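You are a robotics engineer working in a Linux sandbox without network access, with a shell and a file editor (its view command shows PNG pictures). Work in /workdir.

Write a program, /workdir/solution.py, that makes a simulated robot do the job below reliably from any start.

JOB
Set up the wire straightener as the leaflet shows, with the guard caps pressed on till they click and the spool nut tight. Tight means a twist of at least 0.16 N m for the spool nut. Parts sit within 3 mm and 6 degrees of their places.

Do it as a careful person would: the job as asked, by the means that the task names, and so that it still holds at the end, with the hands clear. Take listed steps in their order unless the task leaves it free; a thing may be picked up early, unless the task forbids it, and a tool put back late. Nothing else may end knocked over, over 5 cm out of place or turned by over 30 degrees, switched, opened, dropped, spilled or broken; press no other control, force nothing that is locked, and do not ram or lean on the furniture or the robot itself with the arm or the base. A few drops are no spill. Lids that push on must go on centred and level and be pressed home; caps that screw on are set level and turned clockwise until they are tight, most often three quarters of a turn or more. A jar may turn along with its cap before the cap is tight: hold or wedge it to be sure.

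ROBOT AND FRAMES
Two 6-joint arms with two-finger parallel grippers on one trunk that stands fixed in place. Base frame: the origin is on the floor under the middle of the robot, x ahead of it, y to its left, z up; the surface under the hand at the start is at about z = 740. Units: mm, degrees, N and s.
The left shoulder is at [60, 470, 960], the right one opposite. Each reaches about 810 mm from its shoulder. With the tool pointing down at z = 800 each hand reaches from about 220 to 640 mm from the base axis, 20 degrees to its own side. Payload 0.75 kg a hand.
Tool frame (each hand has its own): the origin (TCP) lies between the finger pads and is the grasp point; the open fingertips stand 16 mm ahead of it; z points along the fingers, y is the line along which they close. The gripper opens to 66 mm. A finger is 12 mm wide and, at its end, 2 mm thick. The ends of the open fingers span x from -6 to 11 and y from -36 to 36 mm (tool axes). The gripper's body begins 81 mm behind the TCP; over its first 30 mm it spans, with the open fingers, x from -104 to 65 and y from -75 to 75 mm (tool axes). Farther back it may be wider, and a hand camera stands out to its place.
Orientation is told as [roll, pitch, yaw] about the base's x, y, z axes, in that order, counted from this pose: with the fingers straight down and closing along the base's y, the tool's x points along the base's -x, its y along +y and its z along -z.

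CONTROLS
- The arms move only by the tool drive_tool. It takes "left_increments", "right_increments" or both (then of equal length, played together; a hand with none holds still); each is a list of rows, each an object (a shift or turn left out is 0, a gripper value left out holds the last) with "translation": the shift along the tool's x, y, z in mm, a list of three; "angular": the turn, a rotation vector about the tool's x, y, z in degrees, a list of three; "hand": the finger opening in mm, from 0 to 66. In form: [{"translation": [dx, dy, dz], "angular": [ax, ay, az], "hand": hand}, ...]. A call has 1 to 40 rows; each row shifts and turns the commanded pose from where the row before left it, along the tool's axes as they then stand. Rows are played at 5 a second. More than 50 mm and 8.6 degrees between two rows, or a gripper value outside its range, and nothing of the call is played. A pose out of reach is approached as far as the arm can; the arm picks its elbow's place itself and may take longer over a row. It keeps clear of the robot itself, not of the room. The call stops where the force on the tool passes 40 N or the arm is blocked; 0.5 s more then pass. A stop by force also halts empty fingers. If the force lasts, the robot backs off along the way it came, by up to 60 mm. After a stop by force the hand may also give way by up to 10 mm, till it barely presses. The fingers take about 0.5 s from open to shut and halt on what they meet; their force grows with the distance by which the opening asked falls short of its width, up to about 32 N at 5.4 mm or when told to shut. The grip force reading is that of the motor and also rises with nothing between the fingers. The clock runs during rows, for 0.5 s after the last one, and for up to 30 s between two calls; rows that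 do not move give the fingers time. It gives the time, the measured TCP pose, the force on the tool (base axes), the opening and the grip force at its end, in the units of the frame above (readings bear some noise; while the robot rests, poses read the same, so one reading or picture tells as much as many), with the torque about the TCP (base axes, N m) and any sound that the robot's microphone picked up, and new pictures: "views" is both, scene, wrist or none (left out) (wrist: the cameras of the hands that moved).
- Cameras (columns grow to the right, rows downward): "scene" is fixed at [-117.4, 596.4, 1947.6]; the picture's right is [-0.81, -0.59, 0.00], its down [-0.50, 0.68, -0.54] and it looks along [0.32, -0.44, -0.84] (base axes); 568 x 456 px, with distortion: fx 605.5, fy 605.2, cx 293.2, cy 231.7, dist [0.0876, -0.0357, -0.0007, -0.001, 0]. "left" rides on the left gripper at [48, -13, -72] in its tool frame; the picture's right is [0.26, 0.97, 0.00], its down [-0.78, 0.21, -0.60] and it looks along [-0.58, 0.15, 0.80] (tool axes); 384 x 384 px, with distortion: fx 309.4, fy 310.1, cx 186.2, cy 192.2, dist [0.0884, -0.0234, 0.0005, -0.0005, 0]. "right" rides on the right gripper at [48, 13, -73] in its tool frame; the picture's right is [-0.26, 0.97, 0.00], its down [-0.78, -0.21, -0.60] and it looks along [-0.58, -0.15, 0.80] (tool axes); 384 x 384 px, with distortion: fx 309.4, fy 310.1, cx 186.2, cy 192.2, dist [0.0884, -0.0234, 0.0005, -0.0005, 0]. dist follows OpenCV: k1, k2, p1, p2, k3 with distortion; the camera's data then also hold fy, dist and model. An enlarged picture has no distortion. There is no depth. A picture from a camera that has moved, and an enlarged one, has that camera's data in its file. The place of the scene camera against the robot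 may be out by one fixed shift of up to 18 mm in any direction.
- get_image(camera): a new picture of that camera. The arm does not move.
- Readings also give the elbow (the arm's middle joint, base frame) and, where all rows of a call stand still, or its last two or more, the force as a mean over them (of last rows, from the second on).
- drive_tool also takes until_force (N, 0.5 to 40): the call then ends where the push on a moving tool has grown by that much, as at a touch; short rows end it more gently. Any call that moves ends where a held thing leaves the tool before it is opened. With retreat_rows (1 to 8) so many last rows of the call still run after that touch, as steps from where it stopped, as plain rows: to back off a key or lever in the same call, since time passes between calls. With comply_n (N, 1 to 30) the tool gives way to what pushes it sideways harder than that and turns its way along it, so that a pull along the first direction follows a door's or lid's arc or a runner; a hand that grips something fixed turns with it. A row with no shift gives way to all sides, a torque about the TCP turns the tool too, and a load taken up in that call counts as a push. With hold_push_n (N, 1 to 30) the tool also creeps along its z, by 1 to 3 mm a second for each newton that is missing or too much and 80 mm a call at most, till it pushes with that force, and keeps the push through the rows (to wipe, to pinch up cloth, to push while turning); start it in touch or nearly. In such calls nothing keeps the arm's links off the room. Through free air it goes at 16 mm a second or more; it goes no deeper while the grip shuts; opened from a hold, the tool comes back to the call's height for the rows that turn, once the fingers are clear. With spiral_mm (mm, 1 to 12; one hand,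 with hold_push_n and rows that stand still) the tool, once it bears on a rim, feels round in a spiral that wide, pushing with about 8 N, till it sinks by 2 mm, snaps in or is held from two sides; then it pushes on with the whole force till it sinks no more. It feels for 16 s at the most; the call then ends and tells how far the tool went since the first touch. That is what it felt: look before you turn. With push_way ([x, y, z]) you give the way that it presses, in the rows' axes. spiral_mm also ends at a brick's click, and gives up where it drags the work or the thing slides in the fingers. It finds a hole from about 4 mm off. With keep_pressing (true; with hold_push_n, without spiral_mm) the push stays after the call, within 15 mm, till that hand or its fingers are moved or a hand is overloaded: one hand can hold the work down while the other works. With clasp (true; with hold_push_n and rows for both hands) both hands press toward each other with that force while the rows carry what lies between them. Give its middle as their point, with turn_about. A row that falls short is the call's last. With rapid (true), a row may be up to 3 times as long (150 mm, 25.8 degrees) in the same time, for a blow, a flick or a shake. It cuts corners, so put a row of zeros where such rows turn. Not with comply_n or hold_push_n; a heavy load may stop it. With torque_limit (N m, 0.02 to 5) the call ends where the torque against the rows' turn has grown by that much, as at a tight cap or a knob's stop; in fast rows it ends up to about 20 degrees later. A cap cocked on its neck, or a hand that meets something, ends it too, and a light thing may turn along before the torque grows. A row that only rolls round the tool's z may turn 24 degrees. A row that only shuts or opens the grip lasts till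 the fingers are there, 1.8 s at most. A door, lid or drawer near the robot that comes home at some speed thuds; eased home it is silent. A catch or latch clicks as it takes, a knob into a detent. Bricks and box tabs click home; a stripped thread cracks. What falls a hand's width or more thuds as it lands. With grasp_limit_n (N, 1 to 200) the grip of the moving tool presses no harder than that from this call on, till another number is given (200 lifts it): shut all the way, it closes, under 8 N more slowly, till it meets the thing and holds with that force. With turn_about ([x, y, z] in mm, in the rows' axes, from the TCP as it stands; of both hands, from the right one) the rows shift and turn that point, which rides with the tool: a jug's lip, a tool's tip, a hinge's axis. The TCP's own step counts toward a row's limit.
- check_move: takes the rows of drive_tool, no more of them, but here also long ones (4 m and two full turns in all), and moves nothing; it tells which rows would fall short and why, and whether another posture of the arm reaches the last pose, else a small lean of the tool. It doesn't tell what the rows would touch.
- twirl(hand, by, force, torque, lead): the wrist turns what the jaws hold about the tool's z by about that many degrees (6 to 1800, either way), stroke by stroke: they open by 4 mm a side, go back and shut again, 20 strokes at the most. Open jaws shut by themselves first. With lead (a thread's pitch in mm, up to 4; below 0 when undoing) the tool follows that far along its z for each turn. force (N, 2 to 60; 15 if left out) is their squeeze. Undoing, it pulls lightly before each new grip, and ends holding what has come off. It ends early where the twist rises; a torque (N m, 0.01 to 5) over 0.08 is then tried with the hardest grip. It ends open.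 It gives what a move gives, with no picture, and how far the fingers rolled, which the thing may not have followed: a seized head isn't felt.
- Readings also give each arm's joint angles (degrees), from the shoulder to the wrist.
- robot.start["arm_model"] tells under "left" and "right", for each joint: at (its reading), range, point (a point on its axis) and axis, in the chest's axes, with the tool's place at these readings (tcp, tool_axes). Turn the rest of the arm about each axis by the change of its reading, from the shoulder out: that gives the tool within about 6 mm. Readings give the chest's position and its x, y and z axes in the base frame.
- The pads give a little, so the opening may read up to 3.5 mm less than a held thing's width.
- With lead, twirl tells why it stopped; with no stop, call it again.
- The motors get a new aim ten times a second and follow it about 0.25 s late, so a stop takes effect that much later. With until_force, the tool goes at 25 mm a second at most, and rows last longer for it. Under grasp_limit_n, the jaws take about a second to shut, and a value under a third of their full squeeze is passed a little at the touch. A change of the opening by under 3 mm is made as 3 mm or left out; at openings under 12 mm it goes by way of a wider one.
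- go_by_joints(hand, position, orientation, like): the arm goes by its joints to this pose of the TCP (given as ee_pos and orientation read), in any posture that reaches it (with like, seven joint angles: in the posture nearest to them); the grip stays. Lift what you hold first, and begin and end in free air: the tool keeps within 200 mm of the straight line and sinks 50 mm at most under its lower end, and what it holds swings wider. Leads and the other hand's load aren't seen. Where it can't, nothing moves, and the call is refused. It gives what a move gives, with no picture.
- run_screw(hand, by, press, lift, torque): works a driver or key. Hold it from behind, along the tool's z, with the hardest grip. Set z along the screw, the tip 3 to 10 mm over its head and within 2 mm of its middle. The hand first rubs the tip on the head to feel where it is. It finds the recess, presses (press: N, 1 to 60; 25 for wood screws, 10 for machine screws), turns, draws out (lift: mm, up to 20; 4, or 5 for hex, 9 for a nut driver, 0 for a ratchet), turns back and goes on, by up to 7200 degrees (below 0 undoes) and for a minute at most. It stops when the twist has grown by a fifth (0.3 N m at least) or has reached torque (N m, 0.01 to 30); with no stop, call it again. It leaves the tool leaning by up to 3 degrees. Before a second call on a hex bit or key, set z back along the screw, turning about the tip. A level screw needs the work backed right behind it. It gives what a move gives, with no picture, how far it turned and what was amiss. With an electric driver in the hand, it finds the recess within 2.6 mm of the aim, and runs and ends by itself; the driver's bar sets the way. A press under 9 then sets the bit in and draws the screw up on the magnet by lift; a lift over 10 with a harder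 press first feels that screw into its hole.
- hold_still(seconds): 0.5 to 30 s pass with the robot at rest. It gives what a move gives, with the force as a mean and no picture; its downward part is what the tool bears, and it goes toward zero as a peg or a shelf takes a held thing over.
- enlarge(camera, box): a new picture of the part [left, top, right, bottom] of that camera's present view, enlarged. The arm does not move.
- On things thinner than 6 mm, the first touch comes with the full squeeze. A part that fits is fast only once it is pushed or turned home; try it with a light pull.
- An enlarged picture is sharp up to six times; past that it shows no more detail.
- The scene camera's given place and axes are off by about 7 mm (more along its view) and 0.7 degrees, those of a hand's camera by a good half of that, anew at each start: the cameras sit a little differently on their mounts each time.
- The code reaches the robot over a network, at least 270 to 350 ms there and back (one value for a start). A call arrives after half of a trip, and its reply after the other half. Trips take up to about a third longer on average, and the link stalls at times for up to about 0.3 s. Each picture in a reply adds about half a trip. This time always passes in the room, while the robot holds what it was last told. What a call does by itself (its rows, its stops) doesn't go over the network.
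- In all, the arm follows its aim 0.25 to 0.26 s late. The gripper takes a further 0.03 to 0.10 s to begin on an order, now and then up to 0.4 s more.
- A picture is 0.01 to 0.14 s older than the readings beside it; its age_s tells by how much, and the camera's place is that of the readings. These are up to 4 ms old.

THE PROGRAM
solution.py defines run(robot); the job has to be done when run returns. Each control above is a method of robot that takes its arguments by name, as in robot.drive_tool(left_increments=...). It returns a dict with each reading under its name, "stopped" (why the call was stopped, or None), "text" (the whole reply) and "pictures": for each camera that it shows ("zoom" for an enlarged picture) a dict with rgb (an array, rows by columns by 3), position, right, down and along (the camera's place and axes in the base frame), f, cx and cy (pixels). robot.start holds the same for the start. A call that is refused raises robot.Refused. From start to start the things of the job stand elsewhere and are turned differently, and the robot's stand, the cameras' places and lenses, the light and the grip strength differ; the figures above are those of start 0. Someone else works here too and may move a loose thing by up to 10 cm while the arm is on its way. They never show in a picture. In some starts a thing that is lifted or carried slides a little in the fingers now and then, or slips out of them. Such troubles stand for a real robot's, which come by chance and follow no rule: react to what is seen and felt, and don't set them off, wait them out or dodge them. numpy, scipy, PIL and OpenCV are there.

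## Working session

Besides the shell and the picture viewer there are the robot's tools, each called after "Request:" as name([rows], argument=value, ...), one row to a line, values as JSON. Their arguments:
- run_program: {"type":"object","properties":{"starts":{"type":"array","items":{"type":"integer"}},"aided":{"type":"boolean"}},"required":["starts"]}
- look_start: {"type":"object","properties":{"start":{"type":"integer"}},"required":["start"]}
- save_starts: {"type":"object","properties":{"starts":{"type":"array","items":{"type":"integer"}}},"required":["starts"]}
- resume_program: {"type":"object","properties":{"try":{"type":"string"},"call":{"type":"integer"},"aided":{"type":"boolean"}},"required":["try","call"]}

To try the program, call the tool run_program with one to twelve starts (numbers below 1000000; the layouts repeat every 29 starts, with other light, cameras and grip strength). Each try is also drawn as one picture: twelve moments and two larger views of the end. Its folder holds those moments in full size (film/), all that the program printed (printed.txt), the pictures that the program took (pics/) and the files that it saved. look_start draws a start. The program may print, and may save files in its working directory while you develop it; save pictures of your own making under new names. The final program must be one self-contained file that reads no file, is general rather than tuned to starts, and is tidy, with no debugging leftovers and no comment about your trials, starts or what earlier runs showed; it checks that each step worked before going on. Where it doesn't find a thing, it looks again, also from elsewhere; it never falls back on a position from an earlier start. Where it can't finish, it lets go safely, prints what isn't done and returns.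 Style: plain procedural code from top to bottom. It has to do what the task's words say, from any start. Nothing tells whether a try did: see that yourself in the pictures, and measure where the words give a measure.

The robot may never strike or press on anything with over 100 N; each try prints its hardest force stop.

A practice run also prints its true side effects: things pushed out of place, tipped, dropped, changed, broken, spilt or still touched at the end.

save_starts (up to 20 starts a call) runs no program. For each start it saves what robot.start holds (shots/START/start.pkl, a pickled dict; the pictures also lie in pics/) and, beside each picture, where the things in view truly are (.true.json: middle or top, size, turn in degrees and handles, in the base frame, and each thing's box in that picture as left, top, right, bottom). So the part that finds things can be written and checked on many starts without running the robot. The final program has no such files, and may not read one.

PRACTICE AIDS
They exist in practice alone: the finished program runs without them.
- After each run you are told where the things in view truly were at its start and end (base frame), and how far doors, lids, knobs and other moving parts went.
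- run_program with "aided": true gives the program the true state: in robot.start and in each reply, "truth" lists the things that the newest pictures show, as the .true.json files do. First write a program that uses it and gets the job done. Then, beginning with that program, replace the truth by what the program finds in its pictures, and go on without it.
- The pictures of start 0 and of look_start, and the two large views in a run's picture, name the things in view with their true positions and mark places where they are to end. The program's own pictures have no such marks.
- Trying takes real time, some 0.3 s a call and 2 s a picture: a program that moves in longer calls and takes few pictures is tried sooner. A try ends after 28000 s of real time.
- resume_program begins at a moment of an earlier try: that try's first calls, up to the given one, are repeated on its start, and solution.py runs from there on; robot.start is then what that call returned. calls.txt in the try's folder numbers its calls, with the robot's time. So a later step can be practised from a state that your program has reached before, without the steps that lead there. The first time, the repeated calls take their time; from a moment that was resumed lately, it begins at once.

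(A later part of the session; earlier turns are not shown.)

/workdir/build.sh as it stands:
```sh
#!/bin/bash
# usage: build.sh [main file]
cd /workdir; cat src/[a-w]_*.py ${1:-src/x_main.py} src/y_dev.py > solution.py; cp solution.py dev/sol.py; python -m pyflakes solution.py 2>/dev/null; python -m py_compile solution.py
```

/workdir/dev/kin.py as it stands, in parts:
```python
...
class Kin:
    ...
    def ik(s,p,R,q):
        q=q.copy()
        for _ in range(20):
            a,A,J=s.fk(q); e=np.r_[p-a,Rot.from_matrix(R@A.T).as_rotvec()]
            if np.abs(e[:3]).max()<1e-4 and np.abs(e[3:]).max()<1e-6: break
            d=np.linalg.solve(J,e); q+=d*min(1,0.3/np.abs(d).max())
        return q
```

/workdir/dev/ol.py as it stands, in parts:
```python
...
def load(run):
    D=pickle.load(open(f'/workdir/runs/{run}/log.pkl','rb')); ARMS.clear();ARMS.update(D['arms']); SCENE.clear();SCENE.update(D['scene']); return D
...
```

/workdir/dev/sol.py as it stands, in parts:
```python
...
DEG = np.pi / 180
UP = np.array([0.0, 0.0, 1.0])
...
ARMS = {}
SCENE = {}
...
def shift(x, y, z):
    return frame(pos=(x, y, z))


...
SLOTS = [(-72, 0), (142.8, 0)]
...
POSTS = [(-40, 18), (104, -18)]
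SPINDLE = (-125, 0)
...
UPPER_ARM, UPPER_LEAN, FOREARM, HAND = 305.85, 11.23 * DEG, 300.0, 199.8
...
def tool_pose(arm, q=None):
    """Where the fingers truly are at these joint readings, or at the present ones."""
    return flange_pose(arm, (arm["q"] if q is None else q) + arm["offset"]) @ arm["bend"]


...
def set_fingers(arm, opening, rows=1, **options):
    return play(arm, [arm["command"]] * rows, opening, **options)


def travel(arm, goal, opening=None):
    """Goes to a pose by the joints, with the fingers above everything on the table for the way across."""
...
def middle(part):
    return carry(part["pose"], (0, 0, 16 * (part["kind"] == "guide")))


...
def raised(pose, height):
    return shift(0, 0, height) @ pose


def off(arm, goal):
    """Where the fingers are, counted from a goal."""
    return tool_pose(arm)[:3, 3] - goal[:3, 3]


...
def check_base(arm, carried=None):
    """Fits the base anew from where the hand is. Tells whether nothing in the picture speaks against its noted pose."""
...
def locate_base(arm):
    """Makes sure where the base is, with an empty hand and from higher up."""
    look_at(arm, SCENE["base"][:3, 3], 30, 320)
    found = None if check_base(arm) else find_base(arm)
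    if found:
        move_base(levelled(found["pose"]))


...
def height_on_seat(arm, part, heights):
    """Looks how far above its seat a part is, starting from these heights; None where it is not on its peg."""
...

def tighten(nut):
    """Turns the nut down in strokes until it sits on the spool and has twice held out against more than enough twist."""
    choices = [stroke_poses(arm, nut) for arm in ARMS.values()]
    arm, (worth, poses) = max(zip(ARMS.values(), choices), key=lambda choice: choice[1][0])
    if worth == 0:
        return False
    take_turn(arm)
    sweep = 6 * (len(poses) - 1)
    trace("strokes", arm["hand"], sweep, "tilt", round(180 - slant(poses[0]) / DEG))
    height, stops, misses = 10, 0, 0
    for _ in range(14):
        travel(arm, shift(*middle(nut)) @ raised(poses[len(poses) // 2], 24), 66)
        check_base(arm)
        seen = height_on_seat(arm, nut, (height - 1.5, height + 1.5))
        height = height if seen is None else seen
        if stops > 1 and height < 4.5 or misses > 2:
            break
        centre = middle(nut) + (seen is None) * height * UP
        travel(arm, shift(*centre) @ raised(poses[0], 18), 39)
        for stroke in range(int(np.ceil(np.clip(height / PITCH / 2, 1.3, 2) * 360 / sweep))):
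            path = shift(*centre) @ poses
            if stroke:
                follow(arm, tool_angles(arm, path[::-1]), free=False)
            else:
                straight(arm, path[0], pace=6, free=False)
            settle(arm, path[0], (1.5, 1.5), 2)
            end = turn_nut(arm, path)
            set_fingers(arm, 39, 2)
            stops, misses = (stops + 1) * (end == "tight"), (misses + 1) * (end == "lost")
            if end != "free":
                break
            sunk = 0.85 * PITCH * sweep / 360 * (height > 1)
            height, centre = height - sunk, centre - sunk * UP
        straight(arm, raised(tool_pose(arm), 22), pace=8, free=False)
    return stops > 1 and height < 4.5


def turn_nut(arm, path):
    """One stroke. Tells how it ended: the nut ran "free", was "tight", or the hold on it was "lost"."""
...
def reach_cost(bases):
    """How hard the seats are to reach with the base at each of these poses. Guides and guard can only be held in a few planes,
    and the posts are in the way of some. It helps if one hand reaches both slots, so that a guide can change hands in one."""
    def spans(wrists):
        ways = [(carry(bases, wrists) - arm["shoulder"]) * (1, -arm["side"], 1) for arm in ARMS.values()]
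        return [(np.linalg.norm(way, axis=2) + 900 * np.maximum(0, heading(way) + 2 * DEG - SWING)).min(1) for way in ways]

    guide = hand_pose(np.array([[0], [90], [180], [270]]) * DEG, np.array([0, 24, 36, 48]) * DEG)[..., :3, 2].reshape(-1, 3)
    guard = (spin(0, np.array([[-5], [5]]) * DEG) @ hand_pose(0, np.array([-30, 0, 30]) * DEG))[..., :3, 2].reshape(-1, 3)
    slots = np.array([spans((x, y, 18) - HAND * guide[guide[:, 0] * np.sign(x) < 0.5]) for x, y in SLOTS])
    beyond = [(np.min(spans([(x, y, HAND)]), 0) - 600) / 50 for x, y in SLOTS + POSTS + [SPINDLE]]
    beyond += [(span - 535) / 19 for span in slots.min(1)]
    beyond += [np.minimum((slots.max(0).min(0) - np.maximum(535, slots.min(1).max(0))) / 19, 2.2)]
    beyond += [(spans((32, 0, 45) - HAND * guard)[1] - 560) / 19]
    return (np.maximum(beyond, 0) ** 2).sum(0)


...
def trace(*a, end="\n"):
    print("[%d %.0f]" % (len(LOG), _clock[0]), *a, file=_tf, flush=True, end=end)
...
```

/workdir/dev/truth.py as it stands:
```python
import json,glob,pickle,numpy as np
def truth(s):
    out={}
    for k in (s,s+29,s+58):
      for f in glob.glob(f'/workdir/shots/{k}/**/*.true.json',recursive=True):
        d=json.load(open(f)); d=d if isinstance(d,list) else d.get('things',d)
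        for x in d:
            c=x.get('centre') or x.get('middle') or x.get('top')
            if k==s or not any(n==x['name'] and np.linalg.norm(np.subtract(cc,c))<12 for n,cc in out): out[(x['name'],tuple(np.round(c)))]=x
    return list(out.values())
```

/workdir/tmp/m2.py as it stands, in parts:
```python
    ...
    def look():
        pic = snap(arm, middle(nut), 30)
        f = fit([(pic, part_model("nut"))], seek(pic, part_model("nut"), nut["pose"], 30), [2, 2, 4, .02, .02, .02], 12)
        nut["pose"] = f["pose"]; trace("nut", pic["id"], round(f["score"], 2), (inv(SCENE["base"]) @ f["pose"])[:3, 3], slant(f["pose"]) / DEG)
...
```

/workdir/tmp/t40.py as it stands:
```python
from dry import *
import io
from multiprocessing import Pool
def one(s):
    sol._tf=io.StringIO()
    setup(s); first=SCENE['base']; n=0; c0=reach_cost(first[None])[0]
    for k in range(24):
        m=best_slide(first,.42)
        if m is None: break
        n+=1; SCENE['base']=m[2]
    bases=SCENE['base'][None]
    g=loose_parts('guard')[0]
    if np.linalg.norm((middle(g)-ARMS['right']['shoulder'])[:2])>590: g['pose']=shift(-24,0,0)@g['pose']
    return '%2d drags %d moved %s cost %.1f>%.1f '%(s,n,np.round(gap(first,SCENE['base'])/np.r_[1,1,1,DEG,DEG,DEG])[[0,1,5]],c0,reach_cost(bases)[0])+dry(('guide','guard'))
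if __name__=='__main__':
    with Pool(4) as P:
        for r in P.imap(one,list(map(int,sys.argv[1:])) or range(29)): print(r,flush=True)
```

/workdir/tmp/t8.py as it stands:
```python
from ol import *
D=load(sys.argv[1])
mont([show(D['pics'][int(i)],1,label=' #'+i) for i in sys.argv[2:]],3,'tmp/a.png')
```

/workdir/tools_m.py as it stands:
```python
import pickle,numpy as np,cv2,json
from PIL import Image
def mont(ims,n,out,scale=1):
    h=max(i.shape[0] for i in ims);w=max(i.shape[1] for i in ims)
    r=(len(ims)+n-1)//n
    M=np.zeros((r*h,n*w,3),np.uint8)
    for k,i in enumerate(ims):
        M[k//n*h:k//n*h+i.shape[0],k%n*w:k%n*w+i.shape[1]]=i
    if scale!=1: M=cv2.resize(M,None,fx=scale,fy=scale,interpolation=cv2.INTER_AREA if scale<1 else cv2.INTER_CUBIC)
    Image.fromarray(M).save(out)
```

View /workdir/tmp/a.png

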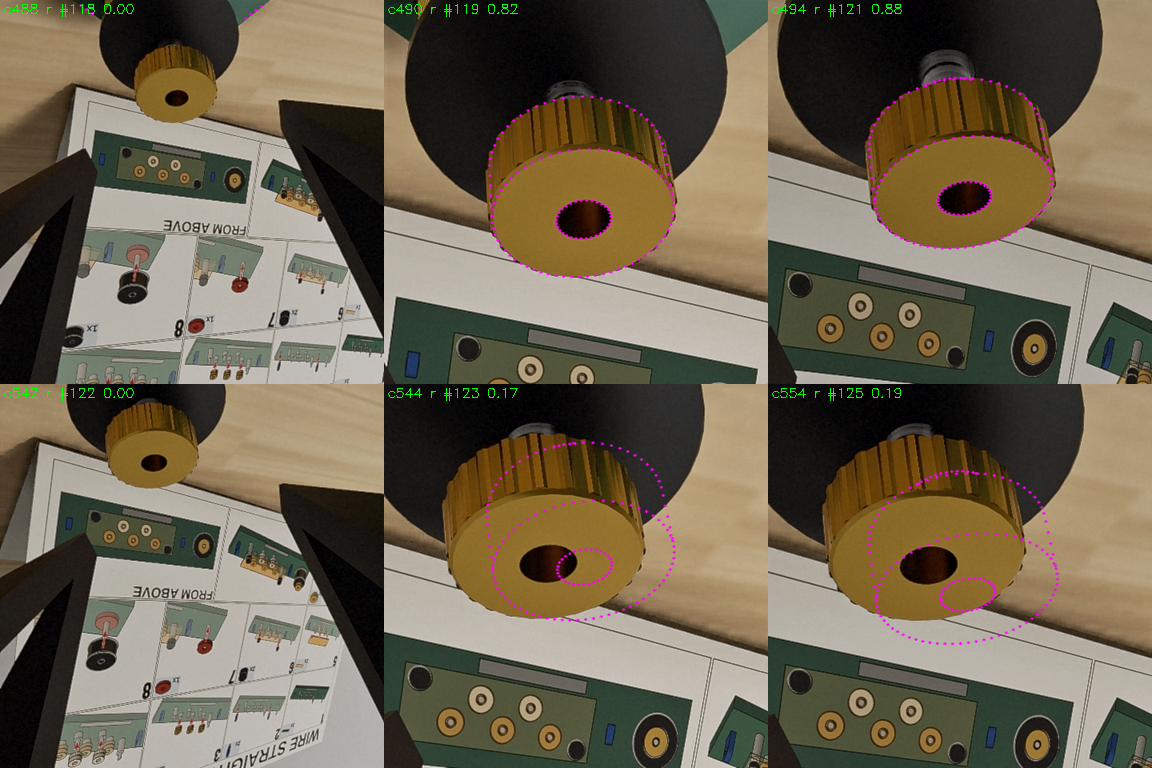

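```bash
cd /workdir; cat > tmp/e1.py <<'EOF'
import sys; sys.path.insert(0,'/workdir/tmp'); from ed import *
sub('h_act','''def tighten(nut):''','''def nut_height(arm, nut, pose, height):
    """Looks from a pose over the nut how far it has yet to go down. Where it isn't seen, the base is located anew for a second look."""
    for again in (False, True):
        if again:
            locate_base(arm)
        travel(arm, shift(*middle(nut)) @ raised(pose, 24), 66)
        check_base(arm)
        seen = height_on_seat(arm, nut, (height - 1.5, height + 1.5))
        if seen is not None:
            return seen
    nut["pose"] = raised(SCENE["base"] @ nut["seat"], height)
    return height


def tighten(nut):''')
sub('h_act','''    for _ in range(14):
        travel(arm, shift(*middle(nut)) @ raised(poses[len(poses) // 2], 24), 66)
        check_base(arm)
        seen = height_on_seat(arm, nut, (height - 1.5, height + 1.5))
        height = height if seen is None else seen
        if stops > 1 and height < 4.5 or misses > 2:
            break
        centre = middle(nut) + (seen is None) * height * UP
''','''    for _ in range(20):
        height = nut_height(arm, nut, poses[len(poses) // 2], height)
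        if stops > 1 and height < 4.5 or misses > 2:
            break
        centre = middle(nut)
''')
sub('h_act','''            end = turn_nut(arm, path)
            set_fingers(arm, 39, 2)
''','''            end = turn_nut(arm, path)
            strayed = np.linalg.norm(off(arm, path[-1])[:2]) > 4
            set_fingers(arm, 39, 2)
''')
sub('h_act','''            if end != "free":
                break
''','''            if end != "free" or strayed:
                break
''')
sub('i_base','''    beyond = [(np.min(spans([(x, y, HAND)]), 0) - 600) / 50 for x, y in SLOTS + POSTS + [SPINDLE]]
''','''    beyond = [(np.min(spans([(*place, HAND)]), 0) - 600) / (30 if place == SPINDLE else 50) for place in SLOTS + POSTS + [SPINDLE]]
''')
EOF
./py tmp/e1.py; ./build.sh; ./py tmp/t40.py | cut -c1-60; grep -n "===== cap" -A42 runs/028_start198/trace.txt | cut -c1-130 | head -64; ./py tmp/t8.py 028_start198 101 102 103 104 105 106
```

```text
 0 drags 0 moved [-0.  0.  0.] cost 0.5>0.5 gui: l10(18>18) 
 1 drags 0 moved [0. 0. 0.] cost 0.0>0.0 gui: l15(6>6) r9(11
 2 drags 0 moved [-0.  0.  0.] cost 0.0>0.0 gui: l12(30>30) 
 3 drags 2 moved [-14. -83. -27.] cost 71.9>1.3 gui: l18(18>
 4 drags 4 moved [ -8. -84.  23.] cost 34.9>1.3 gui: l17(18>
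 5 drags 1 moved [ 11.  26. -12.] cost 6.9>0.8 gui: l16(0>0)
 6 drags 1 moved [-12. -19.  -8.] cost 6.2>1.8 gui: l12(36>3
 7 drags 0 moved [-0.  0.  0.] cost 5.1>5.1 gui: l33(48>42)T
 8 drags 0 moved [-0. -0.  0.] cost 0.1>0.1 gui: l16(6>6) r9
 9 drags 1 moved [-27. -24. -12.] cost 17.7>0.4 gui: l17(18>
10 drags 0 moved [ 0.  0. -0.] cost 1.7>1.7 gui: l18(6>6) r1
11 drags 0 moved [-0.  0.  0.] cost 0.0>0.0 gui: l15(11>11) 
12 drags 1 moved [ 8.  9. -4.] cost 4.8>1.4 gui: l11(35>35) 
13 drags 0 moved [ 0. -0.  0.] cost 5.0>5.0 gui: l32(48>42)T
14 drags 0 moved [ 0. -0.  0.] cost 4.8>4.8 gui: l22(11>11) 
15 drags 0 moved [-0.  0.  0.] cost 0.0>0.0 gui: l16(11>11) 
16 drags 0 moved [0. 0. 0.] cost 0.5>0.5 gui: l18(18>18) r10
17 drags 4 moved [-71.  38.  42.] cost 92.9>0.6 gui: l11(24>
18 drags 0 moved [-0.  0.  0.] cost 1.0>1.0 gui: l17(35>35) 
19 drags 0 moved [0. 0. 0.] cost 2.4>2.4 gui: l21(29>29) r11
20 drags 0 moved [0. 0. 0.] cost 3.2>3.2 gui: l20(11>11) r13
21 drags 0 moved [ 0. -0.  0.] cost 1.0>1.0 gui: l16(6>6) r9
22 drags 0 moved [-0.  0.  0.] cost 1.3>1.3 gui: l16(6>6) r9
23 drags 0 moved [-0.  0.  0.] cost 2.2>2.2 gui: l16(18>18) 
24 drags 0 moved [0. 0. 0.] cost 0.9>0.9 gui: l17(6>6) r10(3
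25 drags 1 moved [ 23. -25.  12.] cost 9.2>0.8 gui: l7(18>18
26 drags 0 moved [0. 0. 0.] cost 1.7>1.7 gui: l11(18>18) | g
27 drags 1 moved [ 19. -25.  12.] cost 9.7>1.0 gui: l7(18>18
28 drags 0 moved [ 0.  0. -0.] cost 0.3>0.3 gui: l17(18>18) 
161:[304 589] ===== cap [-40.   18.   46.2]
162-[307 598] examine 92 cap 1.01 [-2.1 -0.2  0.8] 0 gap -1.9
163-[307 598] plan left 5.6 tilt 0 > 1 lift 3 seat
164-[310 604] take [ 0.   0.1 -0.1] [311 606] width -1.2
165-[314 611] held 93 0.83 [ 0.4  0.1 -0.9] [-1.1 -2.1 -0. ]
166-[315 611] base 94 0.91 140 [ 0.6 -0.2  1.1  0.   0.3 -0.1]
167-[317 615] ready [ 0.1  0.4 -0.3]
168-[318 616] feel 0 [ 0.8 -1.  -1.9] [ 1.3 -2.4  5.7]
169-[319 618] feel 0 [-0.2 -0.2 -2.5] [ 6.9 -8.3 -4.4]
170-[320 621] feel 0.8 [-0.8  0.7 -4.2] [-7.3  7.3  0.2]
171-[321 622] down [-0.3 -0.1 -0.1] [-13.5  15.6   1.8]
172-[322 624] HEARD snap
173-[322 624] press 8 [-0.3 -0.3 -3.3] [-0.5 -0.3 13.8] snap
174-[323 625] press 12 [-0.2 -0.3 -3.6] [ 2.  -5.3 21.1] None
175:[326 629] ===== cap [104.  -18.   46.2]
176-[329 632] scan 96 cap cap [307. 404. 764.] 90 0.47
177-[330 632] scan 97 cap cap [295. 272. 759.] 91 0.66
178-[331 632] scan 98 cap cap [405. 314. 755.] 0 1.05
179-[333 641] examine 99 cap 1.02 [-4.3  0.7 -0.5] 1 gap -2.9
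180-[333 641] plan left 10.8 tilt 25 > 24 lift 3 seat
181-[335 646] take [-0.3  0.9 -0.4] [336 648] width -1.2
182-[339 655] held 100 0.81 [ 0.1  0.1 -1.2] [ 0.5 -1.   0.2]
183-[340 655] base 101 0.84 132 [ 3.7  1.9  3.2 -0.1 -0.6  0.1]
184-[344 661] ready [0.6 0.4 1.1]
185-[345 662] feel 0 [-0.6  1.3 -6. ] [-9.1 13.5  3.2]
186-[346 664] press 8 [-0.1 -0.2 -0.3] [-8.1 11.3 12.4] None
187-[347 665] press 12 [-0.  -0.1 -0.5] [ 0.8 -2.2 15. ] None
188-[348 666] press 16 [-0.1  0.5 -0.9] [ 10.2 -13.7  21.4] None
189-[349 668] press 20 [-0.9  2.3 -2.4] [-5.6  8.1 22.9] None
190-[350 669] press 25 [ -3.4   4.5 -11.2] [-3.5  2.5 24.3] None
191-[354 674] held 102 0.73 [-0.5  0.6 -1. ] [-0.4 -2.5 -0.2]
192-[355 674] base 103 0.76 126 [-1.6 -1.9 -3.5  0.3  0.7 -0.2]
193-[357 678] ready [-0.6 -0.2 -0.9]
194-[358 679] feel 0 [-1.6  1.9 -7.4] [-8.3 12.   3.6]
195-[359 680] press 8 [-0.1  0.6 -1.3] [-5.1  7.9 13.4] None
196-[360 682] press 12 [-0.3  2.4 -4.3] [-0.9  1.5 19.1] None
197-[361 683] press 16 [-0.3  2.3 -4.4] [ 1.  -2.1 24.1] None
198-[362 685] press 20 [-0.5  2.6 -4.3] [ 0.9 -2.4 24.4] None
199-[363 686] STOPPED drive_tool stopped in row 3 (left hand): the force on the tool passed its limit at 40 N (the readings
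200-[363 686] press 25 [-0.5  2.4 -3.9] [ 5.8 -7.7  2.3] None
201-[365 689] put aside 2.6970962410472086
202-[369 699] held 104 0.77 [-1.5  0.4 -1.7] [-0.5 -7.8 -0.1]
203-[371 703] set down [-0.4  1.7 -2.1]
204-[375 709] base 105 0.75 338 [-2.2  0.6 -0.7 -0.3  0.2  0.2]
205-[378 719] examine 106 cap 0.94 [-3.7  7.2 -2.3] 2 gap -3.6
206-[378 719] plan right 7.6 tilt 8 > 6 lift 3 seat
207-[385 730] take [-1.6 -0.4  0.1] [386 732] width -1.2
208-[389 738] held 107 0.84 [ 0.4 -0.1 -1.2] [-0.2 -1.3 -0. ]
209-[390 738] base 108 0.75 163 [-0.2 -0.7  0.7  0.  -0.4  0.2]
210-[394 744] ready [2.1 0.8 1. ]
211-[395 745] feel 0 [ 1.2  0.3 -0.1] [3.8 4.6 2.4]
212-[396 747] feel 0 [-0.4 -0.6 -2.6] [ 1.1 -0.3  4.1]
213-[397 750] feel 0.8 [-0.3  0.  -6.2] [-11.3 -14.    1.7]
214-[398 752] HEARD snap
215-[398 752] press 8 [-0.  -0.5 -4.9] [-11.3 -13.2  11. ] snap
216-[399 753] press 12 [ 0.2 -0.3 -5.2] [ 2.3  2.  21. ] None
217-[402 757] ===== ring [-125.    0.    5.]
```

View /workdir/tmp/a.png

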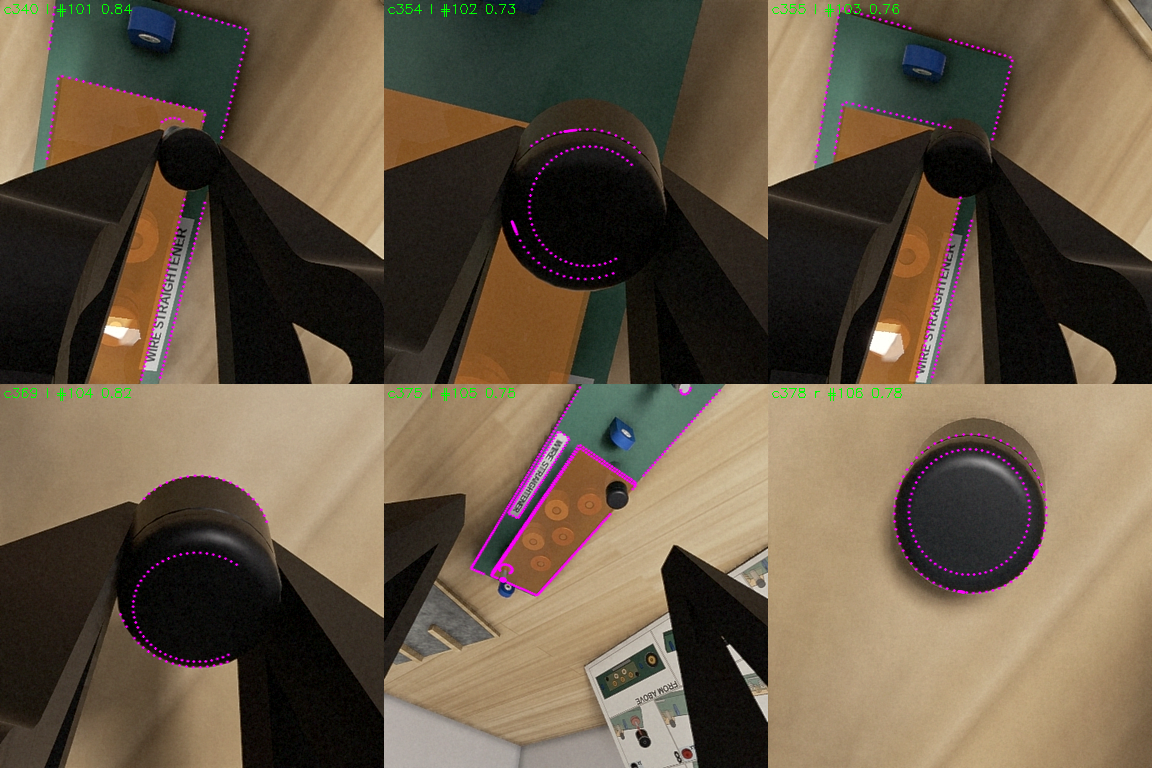

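```bash
cd /workdir; cat > tmp/stat.py <<'EOF'
import glob,re,sys,collections
for r in sys.argv[1:]:
  for d in sorted(glob.glob('/workdir/runs/%s_*'%r)):
    L=open(d+'/trace.txt').read().split('=====')
    out=[]
    for seg in L[1:]:
        k=seg.split('[')[0].strip(); 
        n=dict(ready=seg.count('ready'),aside=seg.count('put aside'),scan=len(re.findall(r'\] scan',seg)),stop=seg.count('40 N'),unw=seg.count('UNWORK'),nop=seg.count('NO PLAN'),short=seg.count('SHORT'),
               plans=seg.count('] plan'),badex=sum(float(x)<0.76 for x in re.findall(r'examine \d+ [a-z ]+ (-?[\d.]+)',seg)),badheld=sum(float(x)<=0.5 for x in re.findall(r'held \d+ (-?[\d.]+)',seg)),miss=seg.count('MISSED'),
               thud=seg.count('thud'),ref=seg.count('REFUSED'))
        s=' '.join('%s%d'%(a,b) for a,b in n.items() if b>{'ready':1+(k=='guide'),'plans':2,'scan':99}.get(a,0))
        if s: out.append(k[:5]+':'+s)
    print(d[-12:].split('/')[-1], 'L%d'%(int(d.split('start')[1])%29),' | '.join(out))
EOF
python tmp/stat.py 023 028
```

```text
023_start148 L3 nut:miss3
023_start149 L4 spool:badex1
023_start151 L6 
023_start152 L7 cap:badex1 | ring:ready2 aside1
023_start153 L8 cap:short3 plans3
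023_start156 L11 
023_start158 L13 guide:badex2
023_start162 L17 guide:nop7
023_start165 L20 
023_start167 L22 
023_start170 L25 ring:ready2 aside1
023_start171 L26 ring:badex1 | spool:ready2 stop1
028_start179 L5 nut:miss3
028_start180 L6 
028_start181 L7 
028_start183 L9 cap:ready4
028_start186 L12 nut:ready3
028_start187 L13 brass:badex1
028_start188 L14 
028_start191 L17 brass:badex1 | cap:stop1 short7 plans3
028_start193 L19 guide:ready3 | nut:ready8
028_start197 L23 ring:badex1
028_start198 L24 guide:ready3 | cap:ready3 aside1 stop1
028_start201 L27 cap:nop1 | nut:ready2
```

```bash
cd /workdir; seg(){ awk -v k="$2" '/=====/{on=index($0,"===== " k)} on' runs/$1/trace.txt | cut -c1-$3 | head -$4; echo; }; seg 023_start148 nut 110 70 | tail -42; seg 028_start191 cap 150 60
```

```text
[443 789] held 121 0.83 [0.  0.1 1.4] [-0.9  2.   0.1]
[444 789] base 122 0.93 47 [-0.3 -0.1  0.1 -0.5 -0.1 -0.1]
[447 793] ready [-0.3 -0.6  0.2]
[448 795] feel 0 [-0.5  0.3 -3.9] [ 3.6 -3.1  4.4]
[452 799] base 123 0.80 104 [ 0.5 -0.1  0.1  0.2 -0.1 -0. ]
[454 801] placed 124 0.70 [-0.5 -0.6 10.1  1.  -0.8 -0. ]
[454 801] strokes left 240 tilt 0
[456 804] base 125 0.74 96 [-0.5 -0.9 -0.4  0.2  0.3 -0.6]
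[458 805] placed 126 0.77 [-0.3 -0.4  9.8  1.1 -0.7 -0. ]
[462 825] stroke 26.0 [-0.2 -0.9 -0.2] None
[468 852] stroke 27.4 [ 0.3 -0.8 -0.6] None
[473 876] stroke 27.8 [ 0.9 -0.6 -0.3] None
[477 884] base 127 0.69 92 [ 0.9  1.4  1.5 -0.3 -0.2  0.5]
[479 885] placed 128 0.79 [-1.1 -1.   6.3  0.5  0.3  0. ]
[483 908] stroke 26.0 [-0.1 -1.2 -0.4] None
[490 936] stroke 26.0 [-0.2 -0.8  0.7] None
[497 964] stroke 26.0 [ 1.1 -0.6  1.4] None
[501 972] base 129 0.67 90 [-0.3  0.2 -0.5 -0.  -0.   0.1]
[503 974] placed 130 0.79 [-1.  -0.9  4.1  0.5  0.2  0. ]
[510 995] stroke 25.8 [ 3.  -0.2  5.1] None
[517 1020] stroke 25.8 [ 3.1 -0.2  4. ] None
[523 1034] NUT MISSED 0.0
[528 1043] base 131 0.90 119 [-0.5 -0.7 -1.6  0.4  0.3 -0.6]
[530 1045] placed 132 0.85 [-0.3 -0.3  3.9 -0.3  0.4  0. ]
[536 1058] NUT MISSED 0.0
[541 1067] base 133 0.91 114 [ 0.1 -0.   0.1  0.  -0.   0.1]
[543 1069] placed 134 0.87 [-0.7 -0.1  3.6  0.1  0.5  0. ]
[550 1094] stroke 25.8 [ 2.1 -0.4  3.4] None
[556 1109] NUT MISSED 0.0
[561 1118] base 135 0.88 115 [-0.   0.1  0.1 -0.   0.  -0.2]
[563 1120] placed 136 0.86 [-0.3 -0.3  2.7 -0.7  0.6 -0. ]
[569 1136] STOPPED drive_tool stopped in row 16 (left hand): the torque grew by the amount asked; the commande
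[569 1136] stroke 26.0 [ 4.8  0.3 -0.3] None
[575 1143] base 137 0.78 100 [ 0.3  0.9  1.7 -0.4 -0.2  0.4]
[577 1145] placed 138 0.82 [-0.7 -0.8  1.1 -0.5  1.  -0. ]
[581 1155] STOPPED drive_tool stopped in row 3 (left hand): the torque grew by the amount asked; the commanded
[581 1155] stroke 26.0 [ 4.   3.3 -3.9] None
[587 1165] base 139 0.82 104 [ 0.8  0.5 -0.2 -0.  -0.1  0.2]
[589 1167] placed 140 0.83 [-1.6 -0.8  1.6 -0.6  1.4 -0. ]
[591 1173] END []
[591 1173] real 2077

[350 707] ===== cap [-40.   18.   46.2]
[353 722] examine 96 cap 0.78 [-12.1  -2.7  11.5] 178 gap -1.2
[355 730] examine 97 cap 0.83 [ 3.1 -2.1 -0.6] 1 gap -1.6
[357 738] examine 98 cap 1.06 [ 2.2  0.5 -2.6] 178 gap -4.3
[357 738] plan left 8.6 tilt 19 > 18 lift 3 seat
[358 745] STOPPED drive_tool stopped in row 17 (left hand): the force on the tool passed its limit at 40 N (the reading
[358 745] SHORT w 17 (row 17: joint 2 at its end (1 is at the shoulder); short by 2.0 mm and 3.0 degrees)
[359 746] SHORT w 5 (row 5: joint 2 at its end (1 is at the shoulder); short by 4.0 mm and 4.0 degrees)
[360 748] SHORT w 2 (row 2: joint 2 at its end (1 is at the shoulder); short by 3.0 mm and 3.0 degrees)
[361 749] SHORT w 1 (row 1: joint 2 at its end (1 is at the shoulder); short by 3.0 mm and 2.0 degrees)
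[362 750] SHORT w 2 (row 2: joint 2 at its end (1 is at the shoulder); short by 4.0 mm and 3.0 degrees)
[363 752] SHORT w 2 (row 2: joint 2 at its end (1 is at the shoulder); short by 4.0 mm and 3.0 degrees)
[364 753] SHORT w 2 (row 2: joint 2 at its end (1 is at the shoulder); short by 4.0 mm and 3.0 degrees)
[364 753] take [10.2 36.4 92.3] [365 754] width -18.0
[370 766] examine 99 cap 1.04 [-1.3 -2.9  1. ] 178 gap -3.2
[372 775] examine 100 cap 1.08 [-0.5 -0.1 -0.1] 178 gap -3.3
[372 775] plan left 32.4 tilt 46 > 42 lift 0 [438. 240. 749.]
[375 786] take [-0.5  0.7  0.8] [376 787] width -0.9
[379 796] held 101 0.91 [ 0.3  0.1 -1.4] [ 0.1 -0.4 -0.1]
[381 800] set down [ 0.6 -0.5 -1.4]
[385 813] examine 102 cap 0.99 [2.2 1.  0.1] 90 gap -1.1
[385 813] plan left 17.4 tilt 48 > 42 lift 3 seat
[387 821] take [0.5 0.6 0.3] [388 823] width -1.2
[391 829] held 103 0.71 [-0.   0.1 -0.3] [-0.8 -0.2 -0.7]
[392 829] base 104 0.87 117 [-1.9  2.   1.6  0.  -0.1 -0. ]
[393 832] ready [-0.4 -0.7  0.1]
[394 833] feel 0 [-0.9  0.2 -1.9] [-3.4  1.5  6.4]
[395 835] feel 0 [-0.8 -0.5 -4.8] [-5.5  3.   4.7]
[396 836] down [-0.2 -0.5  0.6] [ 0.8 -1.4  4.6]
[397 837] HEARD snap
[397 837] press 8 [-0.3 -0.6 -3.3] [-4.4 -0.9 10.9] snap
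[398 839] press 12 [-0.3 -0.5 -3.4] [ 1.3 -5.  19.1] None
[401 844] ===== cap [104.  -18.   46.2]
[403 851] examine 105 cap 1.02 [-7.5 -4.5  9.2] 177 gap -3.5
[403 851] plan left 31.7 tilt 44 > 48 lift 0 [454. 576. 749.]
[406 859] take [ 0.  -0.5  0.9] [407 860] width -1.2
[410 870] held 106 0.88 [-0.6  0.3  0.1] [ 0.3 -4.7  0.2]
[412 873] set down [-0.3  0.3 -1.1]
[417 891] examine 107 cap 0.87 [-5.2  3.9 -0.4] 89 gap -0.8
[417 891] plan left 17.2 tilt 47 > 42 lift 3 seat
[420 901] take [-0.2  0.8  0.9] [421 903] width -1.6
[424 909] held 108 0.71 [-0.3  0.  -1. ] [-0.6  0.2 -0.6]
[425 909] base 109 0.63 103 [ 0.9  1.2 -1.1  0.4 -0.3 -0.2]
[429 916] ready [ 0.5 -0.9  2.9]
[430 917] feel 0 [-1.6 -0.6 -3.2] [ 0.1 -1.6  5.6]
[431 918] down [-1.2 -0.8 -0. ] [-2.5  0.7  3.6]
[432 920] HEARD snap
[432 920] press 8 [ 0.3 -0.2 -3.2] [ 0.1 -2.1 11.2] snap
[433 921] press 12 [ 0.3 -0.2 -3.2] [ 4.8 -5.3 17.7] None
```

```bash
cd /workdir; cat > tmp/t42.py <<'EOF'
from ol import *
D=load('023_start148'); arm=ARMS['left']
for i in list(range(478,484))+list(range(503,537)):
    c,o,r,A=D['log'][i]
    a=dict(arm,**A['left'])
    if c!='drive_tool': print(i+1,c); continue
    P=tool_pose(a); C=a['command']
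    print(i+1,len(o['left_increments']),np.round(P[:3,3],1),'cmd',np.round(C[:3,3],1),'q',np.round(a['q']/DEG,1),'sag',np.round(a['sag']/DEG,2),r['left_gripper_width'],r['left_wrist_force'])
EOF
./py tmp/t42.py
```

```text
479 enlarge
480 21 [478.4  94.5 852.7] cmd [481.1  90.5 856.3] q [ -42.7   49.    52.3    0.9   76.8 -118.9] sag [ 0.05 -0.64  1.2   0.31 -0.97 -0.  ] 38.8 [0.6, -1.2, 3.8]
481 4 [477.5  94.7 833.3] cmd [480.3  90.3 836.7] q [ -42.6   50.6   53.2    0.8   74.9 -119.2] sag [ 0.09 -0.39  1.02  0.21 -0.7  -0.06] 38.8 [3.9, -3.5, 5.0]
482 2 [478.1  94.9 832.2] cmd [480.3  90.3 836.7] q [ -42.5   50.6   53.3    0.6   74.7 -119.2] sag [ 0.09 -0.39  1.02  0.21 -0.7  -0.06] 26.0 [-0.9, 0.9, 5.1]
483 40 [474.4  90.5 831.6] cmd [477.5  82.6 854.3] q [-43.5  51.   52.7   1.1  75.2 119.8] sag [ 0.09 -0.39  1.02  0.21 -0.7  -0.06] 26.0 [17.4, -17.6, -4.1]
484 2 [473.9  91.7 831.2] cmd [477.5  82.6 854.3] q [-43.5  50.6  53.6   1.3  74.7 120.1] sag [ 0.09 -0.39  1.02  0.21 -0.7  -0.06] 39.0 [19.6, -17.9, -3.1]
504 21 [480.3  93.3 853.6] cmd [481.7  89.3 856.5] q [ -42.5   49.7   50.9    0.7   77.6 -118.7] sag [ 0.06 -0.93  1.2   0.28 -1.2  -0.01] 39.0 [2.1, -3.3, 4.6]
505 1 [479.9  94.  850.8] cmd [482.9  88.2 866.3] q [ -42.5   49.8   51.3    0.7   77.3 -119.1] sag [ 0.04 -1.    1.2   0.34 -1.2  -0.18] 39.0 [-4.0, 3.1, -3.3]
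506 4 [481.2  93.8 837.1] cmd [481.8  88.5 840.3] q [ -42.5   50.4   52.7    0.9   74.7 -119. ] sag [ 0.01 -1.11  1.2   0.38 -1.2  -0.1 ] 39.0 [-0.2, 1.2, 3.9]
507 1 [480.1  92.7 835.8] cmd [480.9  87.6 840.3] q [ -42.6   50.7   52.4    0.9   74.9 -119. ] sag [ 0.01 -1.11  1.2   0.38 -1.2  -0.1 ] 39.0 [-2.9, 4.4, 2.1]
508 1 [479.9  92.6 835.6] cmd [481.5  88.3 840.1] q [ -42.7   50.7   52.5    0.9   74.9 -119. ] sag [ 0.06 -1.09  1.2   0.32 -1.2  -0.08] 39.0 [-1.3, 0.8, 3.4]
509 2 [478.2  92.4 835.1] cmd [481.5  88.3 840.1] q [ -42.7   50.7   52.6    0.7   75.  -118.8] sag [ 0.12 -1.07  1.2   0.26 -1.2  -0.05] 26.0 [-9.1, 6.8, 3.8]
510 40 [477.6  91.8 834.4] cmd [479.4  81.7 857.5] q [-43.2  51.   52.2   1.3  75.5 119.9] sag [ 0.12 -1.07  1.2   0.26 -1.2  -0.05] 25.8 [18.3, -17.1, -2.5]
511 2 [478.5  90.8 835.3] cmd [479.4  81.7 857.5] q [-43.3  50.9  52.1   1.4  75.3 120.3] sag [ 0.12 -1.07  1.2   0.26 -1.2  -0.05] 38.8 [19.8, -19.5, -3.1]
512 40 [481.8  93.3 836.8] cmd [484.8  86.5 858.4] q [ -42.4   50.8   52.     0.6   75.2 -112.6] sag [ 0.12 -1.07  1.2   0.26 -1.2  -0.05] 38.8 [20.4, -18.6, -3.8]
513 1 [481.8  93.2 836.9] cmd [484.8  86.5 858.4] q [ -42.4   50.8   52.1    0.7   75.1 -118.7] sag [ 0.12 -1.07  1.2   0.26 -1.2  -0.05] 38.8 [16.7, -14.8, -4.5]
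514 1 [481.9  93.  836.9] cmd [484.1  85.7 858.4] q [ -42.4   50.7   52.2    0.6   74.9 -118.9] sag [ 0.12 -1.07  1.2   0.26 -1.2  -0.05] 38.8 [19.6, -17.0, -2.5]
515 1 [481.3  93.1 835.7] cmd [483.   85.9 853.2] q [ -42.6   50.7   52.5    1.1   74.7 -119.1] sag [ 0.03 -1.03  1.2   0.34 -1.2  -0.07] 38.8 [14.6, -12.5, -0.8]
516 2 [478.   91.1 835.5] cmd [483.   85.9 853.2] q [ -42.9   50.7   52.5    0.9   75.  -119.1] sag [ 0.07 -0.97  1.2   0.13 -1.2   0.03] 25.8 [-1.9, 0.0, -0.2]
517 40 [477.7  91.7 832.6] cmd [478.7  81.1 855.9] q [-43.2  51.   52.5   1.4  75.  120. ] sag [ 0.07 -0.97  1.2   0.13 -1.2   0.03] 25.8 [16.7, -16.2, -3.5]
518 2 [478.   91.4 833.2] cmd [478.7  81.1 855.9] q [-43.2  50.9  52.6   1.3  74.9 120.5] sag [ 0.07 -0.97  1.2   0.13 -1.2   0.03] 38.8 [16.0, -14.2, -3.0]
519 40 [482.4  91.9 835.3] cmd [484.1  85.9 856.8] q [ -42.5   51.4   51.2    0.6   75.5 -112.9] sag [ 0.07 -0.97  1.2   0.13 -1.2   0.03] 38.8 [19.7, -17.6, -4.0]
520 1 [481.   92.6 834.7] cmd [484.1  85.9 856.8] q [ -42.5   51.1   51.8    0.5   75.3 -118.5] sag [ 0.07 -0.97  1.2   0.13 -1.2   0.03] 38.8 [12.7, -11.3, -3.8]
521 1 [481.4  92.7 835. ] cmd [484.1  85.9 856.8] q [ -42.5   51.1   51.8    0.6   75.2 -118.8] sag [ 0.07 -0.97  1.2   0.13 -1.2   0.03] 38.8 [20.0, -18.6, -3.8]
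522 1 [481.2  92.5 835.9] cmd [483.5  84.7 858.4] q [ -42.5   50.9   52.1    0.7   75.  -118.9] sag [ 0.01 -1.13  1.2   0.24 -1.2  -0.04] 38.8 [16.0, -15.1, -3.8]
523 2 [481.2  92.3 836.3] cmd [483.5  84.7 858.4] q [ -42.6   50.8   52.1    0.8   75.  -119. ] sag [-0.01 -1.15  1.2   0.29 -1.2  -0.06] 0.0 [11.6, -9.4, -4.7]
524 2 [481.2  91.9 836.3] cmd [483.5  84.7 858.4] q [ -42.7   50.8   52.2    1.    74.9 -119.2] sag [-0.01 -1.15  1.2   0.29 -1.2  -0.06] 39.0 [21.2, -18.3, -2.5]
525 3 [483.6  90.  864.1] cmd [486.   81.7 891.7] q [ -42.7   49.8   48.6    1.1   79.1 -119.2] sag [-0.01 -1.15  1.2   0.29 -1.2  -0.06] 39.0 [1.2, -1.4, -7.2]
526 21 [483.5  87.3 862.7] cmd [481.8  80.6 864.9] q [-43.   51.6  45.4   1.   81.2   0.7] sag [-0.01 -1.15  1.2   0.29 -1.2  -0.06] 66.0 [3.5, -2.3, 4.7]
527 1 [482.6  87.1 863. ] cmd [483.8  78.4 884.9] q [-43.   51.5  45.7   0.9  81.    0.8] sag [-0.   -1.2   1.2   0.25 -1.2  -0.08] 66.0 [22.4, -20.8, -1.3]
528 enlarge
529 1 [482.4  87.1 863.7] cmd [483.8  78.4 884.9] q [-43.   51.2  46.1   0.9  80.7   0.8] sag [ 0.03 -1.2   1.2   0.27 -1.2  -0.2 ] 66.0 [21.0, -19.5, -1.6]
530 enlarge
531 21 [481.4  92.3 855.5] cmd [482.6  88.5 857.9] q [ -42.5   49.9   50.1    0.6   78.  -119.2] sag [ 0.03 -1.2   1.2   0.27 -1.2  -0.2 ] 39.0 [3.1, -3.2, 4.4]
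532 1 [481.   92.8 853.4] cmd [483.3  88.5 860.6] q [ -42.5   49.8   50.7    0.6   77.5 -118.7] sag [ 0.02 -1.2   1.2   0.35 -1.2  -0.  ] 39.0 [-5.8, 6.0, 1.1]
533 5 [482.9  93.  837.6] cmd [483.2  88.7 839.7] q [ -42.5   50.8   51.9    0.9   75.1 -118.7] sag [-0.   -1.17  1.2   0.44 -1.2  -0.11] 39.0 [3.0, -3.1, 5.0]
534 1 [482.4  93.3 836. ] cmd [482.2  87.7 839.7] q [ -42.5   50.9   52.     1.    75.  -118.7] sag [-0.   -1.17  1.2   0.44 -1.2  -0.11] 39.0 [5.0, -4.1, 3.3]
535 1 [482.2  93.3 835.6] cmd [481.   86.6 838.9] q [ -42.5   50.9   52.1    1.    74.9 -119.2] sag [-0.03 -1.09  1.2   0.32 -1.2  -0.21] 39.0 [-2.8, 1.9, 4.1]
536 2 [479.5  91.  835.5] cmd [481.   86.6 838.9] q [ -42.8   50.8   52.2    0.8   75.  -119.2] sag [-0.05 -1.01  1.2   0.2  -1.2  -0.01] 0.0 [-2.1, 0.8, 5.4]
537 2 [479.9  90.9 835.8] cmd [481.   86.6 838.9] q [ -42.8   50.9   52.1    0.9   75.  -119.3] sag [-0.05 -1.01  1.2   0.2  -1.2  -0.01] 39.0 [5.0, -4.3, 0.5]
```

```bash
cd /workdir; cat > tmp/t42.py <<'EOF'
from ol import *
import glob,pickle
D=load('023_start148')
last=None
for i,(c,o,r,A) in enumerate(D['log']):
    if c=='go_by_joints': print(i+1,c,o['hand'])
    if i%25==0: print(i+1,np.round(A['left']['sag']/DEG,1),np.round(A['right']['sag']/DEG,1))
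for d in sorted(glob.glob('/workdir/runs/028_*')):
    L=pickle.load(open(d+'/log.pkl','rb'))['log']
    print(d[-8:],[np.round(np.percentile(np.abs([A[h]['sag'] for c,o,r,A in L])/DEG,90,axis=0),1) for h in ('left','right')],sum(c=='go_by_joints' for c,*_ in L))
EOF
./py tmp/t42.py
```

```text
1 go_by_joints leftTraceback (most recent call last):
  File "/workdir/tmp/t42.py", line 7, in <module>
    if i%25==0: print(i+1,np.round(A['left']['sag']/DEG,1),np.round(A['right']['sag']/DEG,1))
                                                                    ~~~~~~~~~~^^^^^^^
KeyError: 'sag'
```

```bash
cd /workdir; sed -i 's/if i%25==0:/if i%25==24:/; s/for c,o,r,A in L\]/for c,o,r,A in L[3:]]/' tmp/t42.py; ./py tmp/t42.py
```

```text
1 go_by_joints left
2 go_by_joints right
25 [-0.   0.1  0.3  0.1 -0.2 -0.3] [ 0.2  0.1  0.2 -0.2 -0.   0.3]
50 [-0.1  0.1 -0.  -0.  -0.1 -0. ] [-0.1  0.3  0.2  0.1 -0.2 -0.2]
75 [-0.1 -0.1  0.   0.  -0.2 -0. ] [-0.1  0.3  0.2  0.1 -0.2 -0.2]
100 [ 0.1  0.1  0.4 -0.2 -0.4  0.1] [ 0.   0.  -0.3  0.5 -0.2 -0.3]
125 [ 0.   0.1 -0.1 -0.3 -0.2  0.1] [-0.   0.3 -0.  -0.1  0.1 -0.1]
150 [-0.1  0.1  0.4  0.  -0.2 -0.3] [-0.   0.   0.2 -0.2 -0.1 -0.1]
175 [ 0.2  0.1  0.3 -0.3 -0.3  0.1] [-0.2  0.2  0.2 -0.  -0.1 -0. ]
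200 [ 0.3  0.1  0.5 -0.3 -0.4  0.3] [-0.2 -0.3  0.5 -0.1 -0.7  0. ]
225 [ 0.3  0.1  0.5 -0.3 -0.4  0.3] [-0.1 -0.2  0.5 -0.  -0.2 -0.1]
250 [ 0.3  0.1  0.5 -0.3 -0.4  0.3] [ 0.  -0.2  0.1 -0.  -0.5 -0.1]
275 [ 0.3  0.1  0.5 -0.3 -0.4  0.3] [ 0.1 -0.   0.2 -0.1  0.  -0.1]
300 [ 0.3  0.1  0.5 -0.3 -0.4  0.3] [-0.   0.1 -0.1 -0.  -0.  -0.3]
325 [-0.   0.1  0.3 -0.  -0.3  0.1] [-0.2  0.2  0.2  0.  -0.  -0.2]
350 [ 0.1  0.   0.1 -0.5 -0.4  0.6] [-0.2  0.2  0.2  0.  -0.  -0.2]
375 [ 0.2  0.1  0.3  0.  -0.1  0.1] [ 0.   0.1 -0.  -0.2 -0.3  0.1]
400 [ 0.2  0.   0.2 -0.2 -0.4  0.1] [ 0.1  0.3  0.1 -0.1 -0.2  0.1]
425 [ 0.1 -0.2 -0.  -0.3  0.1  0.1] [ 0.1  0.3  0.1 -0.1 -0.2  0.1]
450 [ 0.1 -0.2  0.6  0.1 -0.5  0.1] [ 0.1  0.3  0.1 -0.1 -0.2  0.1]
475 [ 0.1 -0.3  1.   0.1 -0.6  0.2] [ 0.1  0.3  0.1 -0.1 -0.2  0.1]
500 [ 0.  -0.6  1.2  0.3 -1.   0.2] [ 0.1  0.3  0.1 -0.1 -0.2  0.1]
525 [-0.  -1.2  1.2  0.3 -1.2 -0.1] [ 0.1  0.3  0.1 -0.1 -0.2  0.1]
550 [-0.  -1.2  1.2  0.2 -1.2 -0.1] [ 0.1  0.3  0.1 -0.1 -0.2  0.1]
565 go_by_joints left
573 go_by_joints left
575 [-0.1  0.4 -0.3  0.1  0.1 -0.1] [ 0.1  0.3  0.1 -0.1 -0.2  0.1]
585 go_by_joints left
start179 [array([0.3, 0.2, 0.4, 0.1, 0.3, 0.6]), array([0.3, 0.6, 1. , 0.3, 0.7, 0.4])] 2
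start180 [array([0.2, 0.4, 1.2, 0.2, 0.9, 0.3]), array([0.2, 0.7, 0.6, 0.2, 0.5, 0.2])] 4
start181 [array([0.2, 0.5, 0.6, 0.2, 0.5, 0.2]), array([0.4, 0.3, 0.7, 0.2, 0.5, 0.3])] 4
start183 [array([0.2, 0.4, 0.7, 0.2, 0.4, 0.3]), array([0.2, 0.5, 0.5, 0.3, 0.3, 0.3])] 4
start186 [array([0.2, 0.4, 0.3, 0.2, 0.2, 0.4]), array([0.2, 0.4, 0.4, 0.3, 0.3, 0.5])] 4
start187 [array([0.3, 0.5, 0.8, 0.2, 0.5, 0.4]), array([0.2, 0.3, 0.7, 0.3, 0.4, 0.3])] 4
start188 [array([0.3, 0.4, 0.5, 0.1, 0.3, 0.3]), array([0.2, 0.3, 0.3, 0.2, 0.2, 0.3])] 4
start191 [array([0.1, 0.4, 0.4, 0.2, 0.4, 0.2]), array([0.3, 0.8, 0.8, 0.5, 0.6, 0.5])] 6
start193 [array([0.4, 0.3, 0.9, 0.4, 0.8, 0.4]), array([0.4, 0.5, 0.6, 0.2, 0.3, 0.5])] 4
start197 [array([0.2, 0.8, 1.2, 0.2, 1.1, 0.3]), array([0.6, 0.2, 0.4, 0.2, 0.3, 0.7])] 4
start198 [array([0.2, 0.5, 0.5, 0.1, 0.3, 0.3]), array([0.6, 0.5, 1. , 0.2, 0.4, 0.5])] 5
start201 [array([0.3, 0.3, 0.5, 0.3, 0.3, 0.2]), array([0.2, 0.3, 0.3, 0.1, 0.3, 0.3])] 4
```

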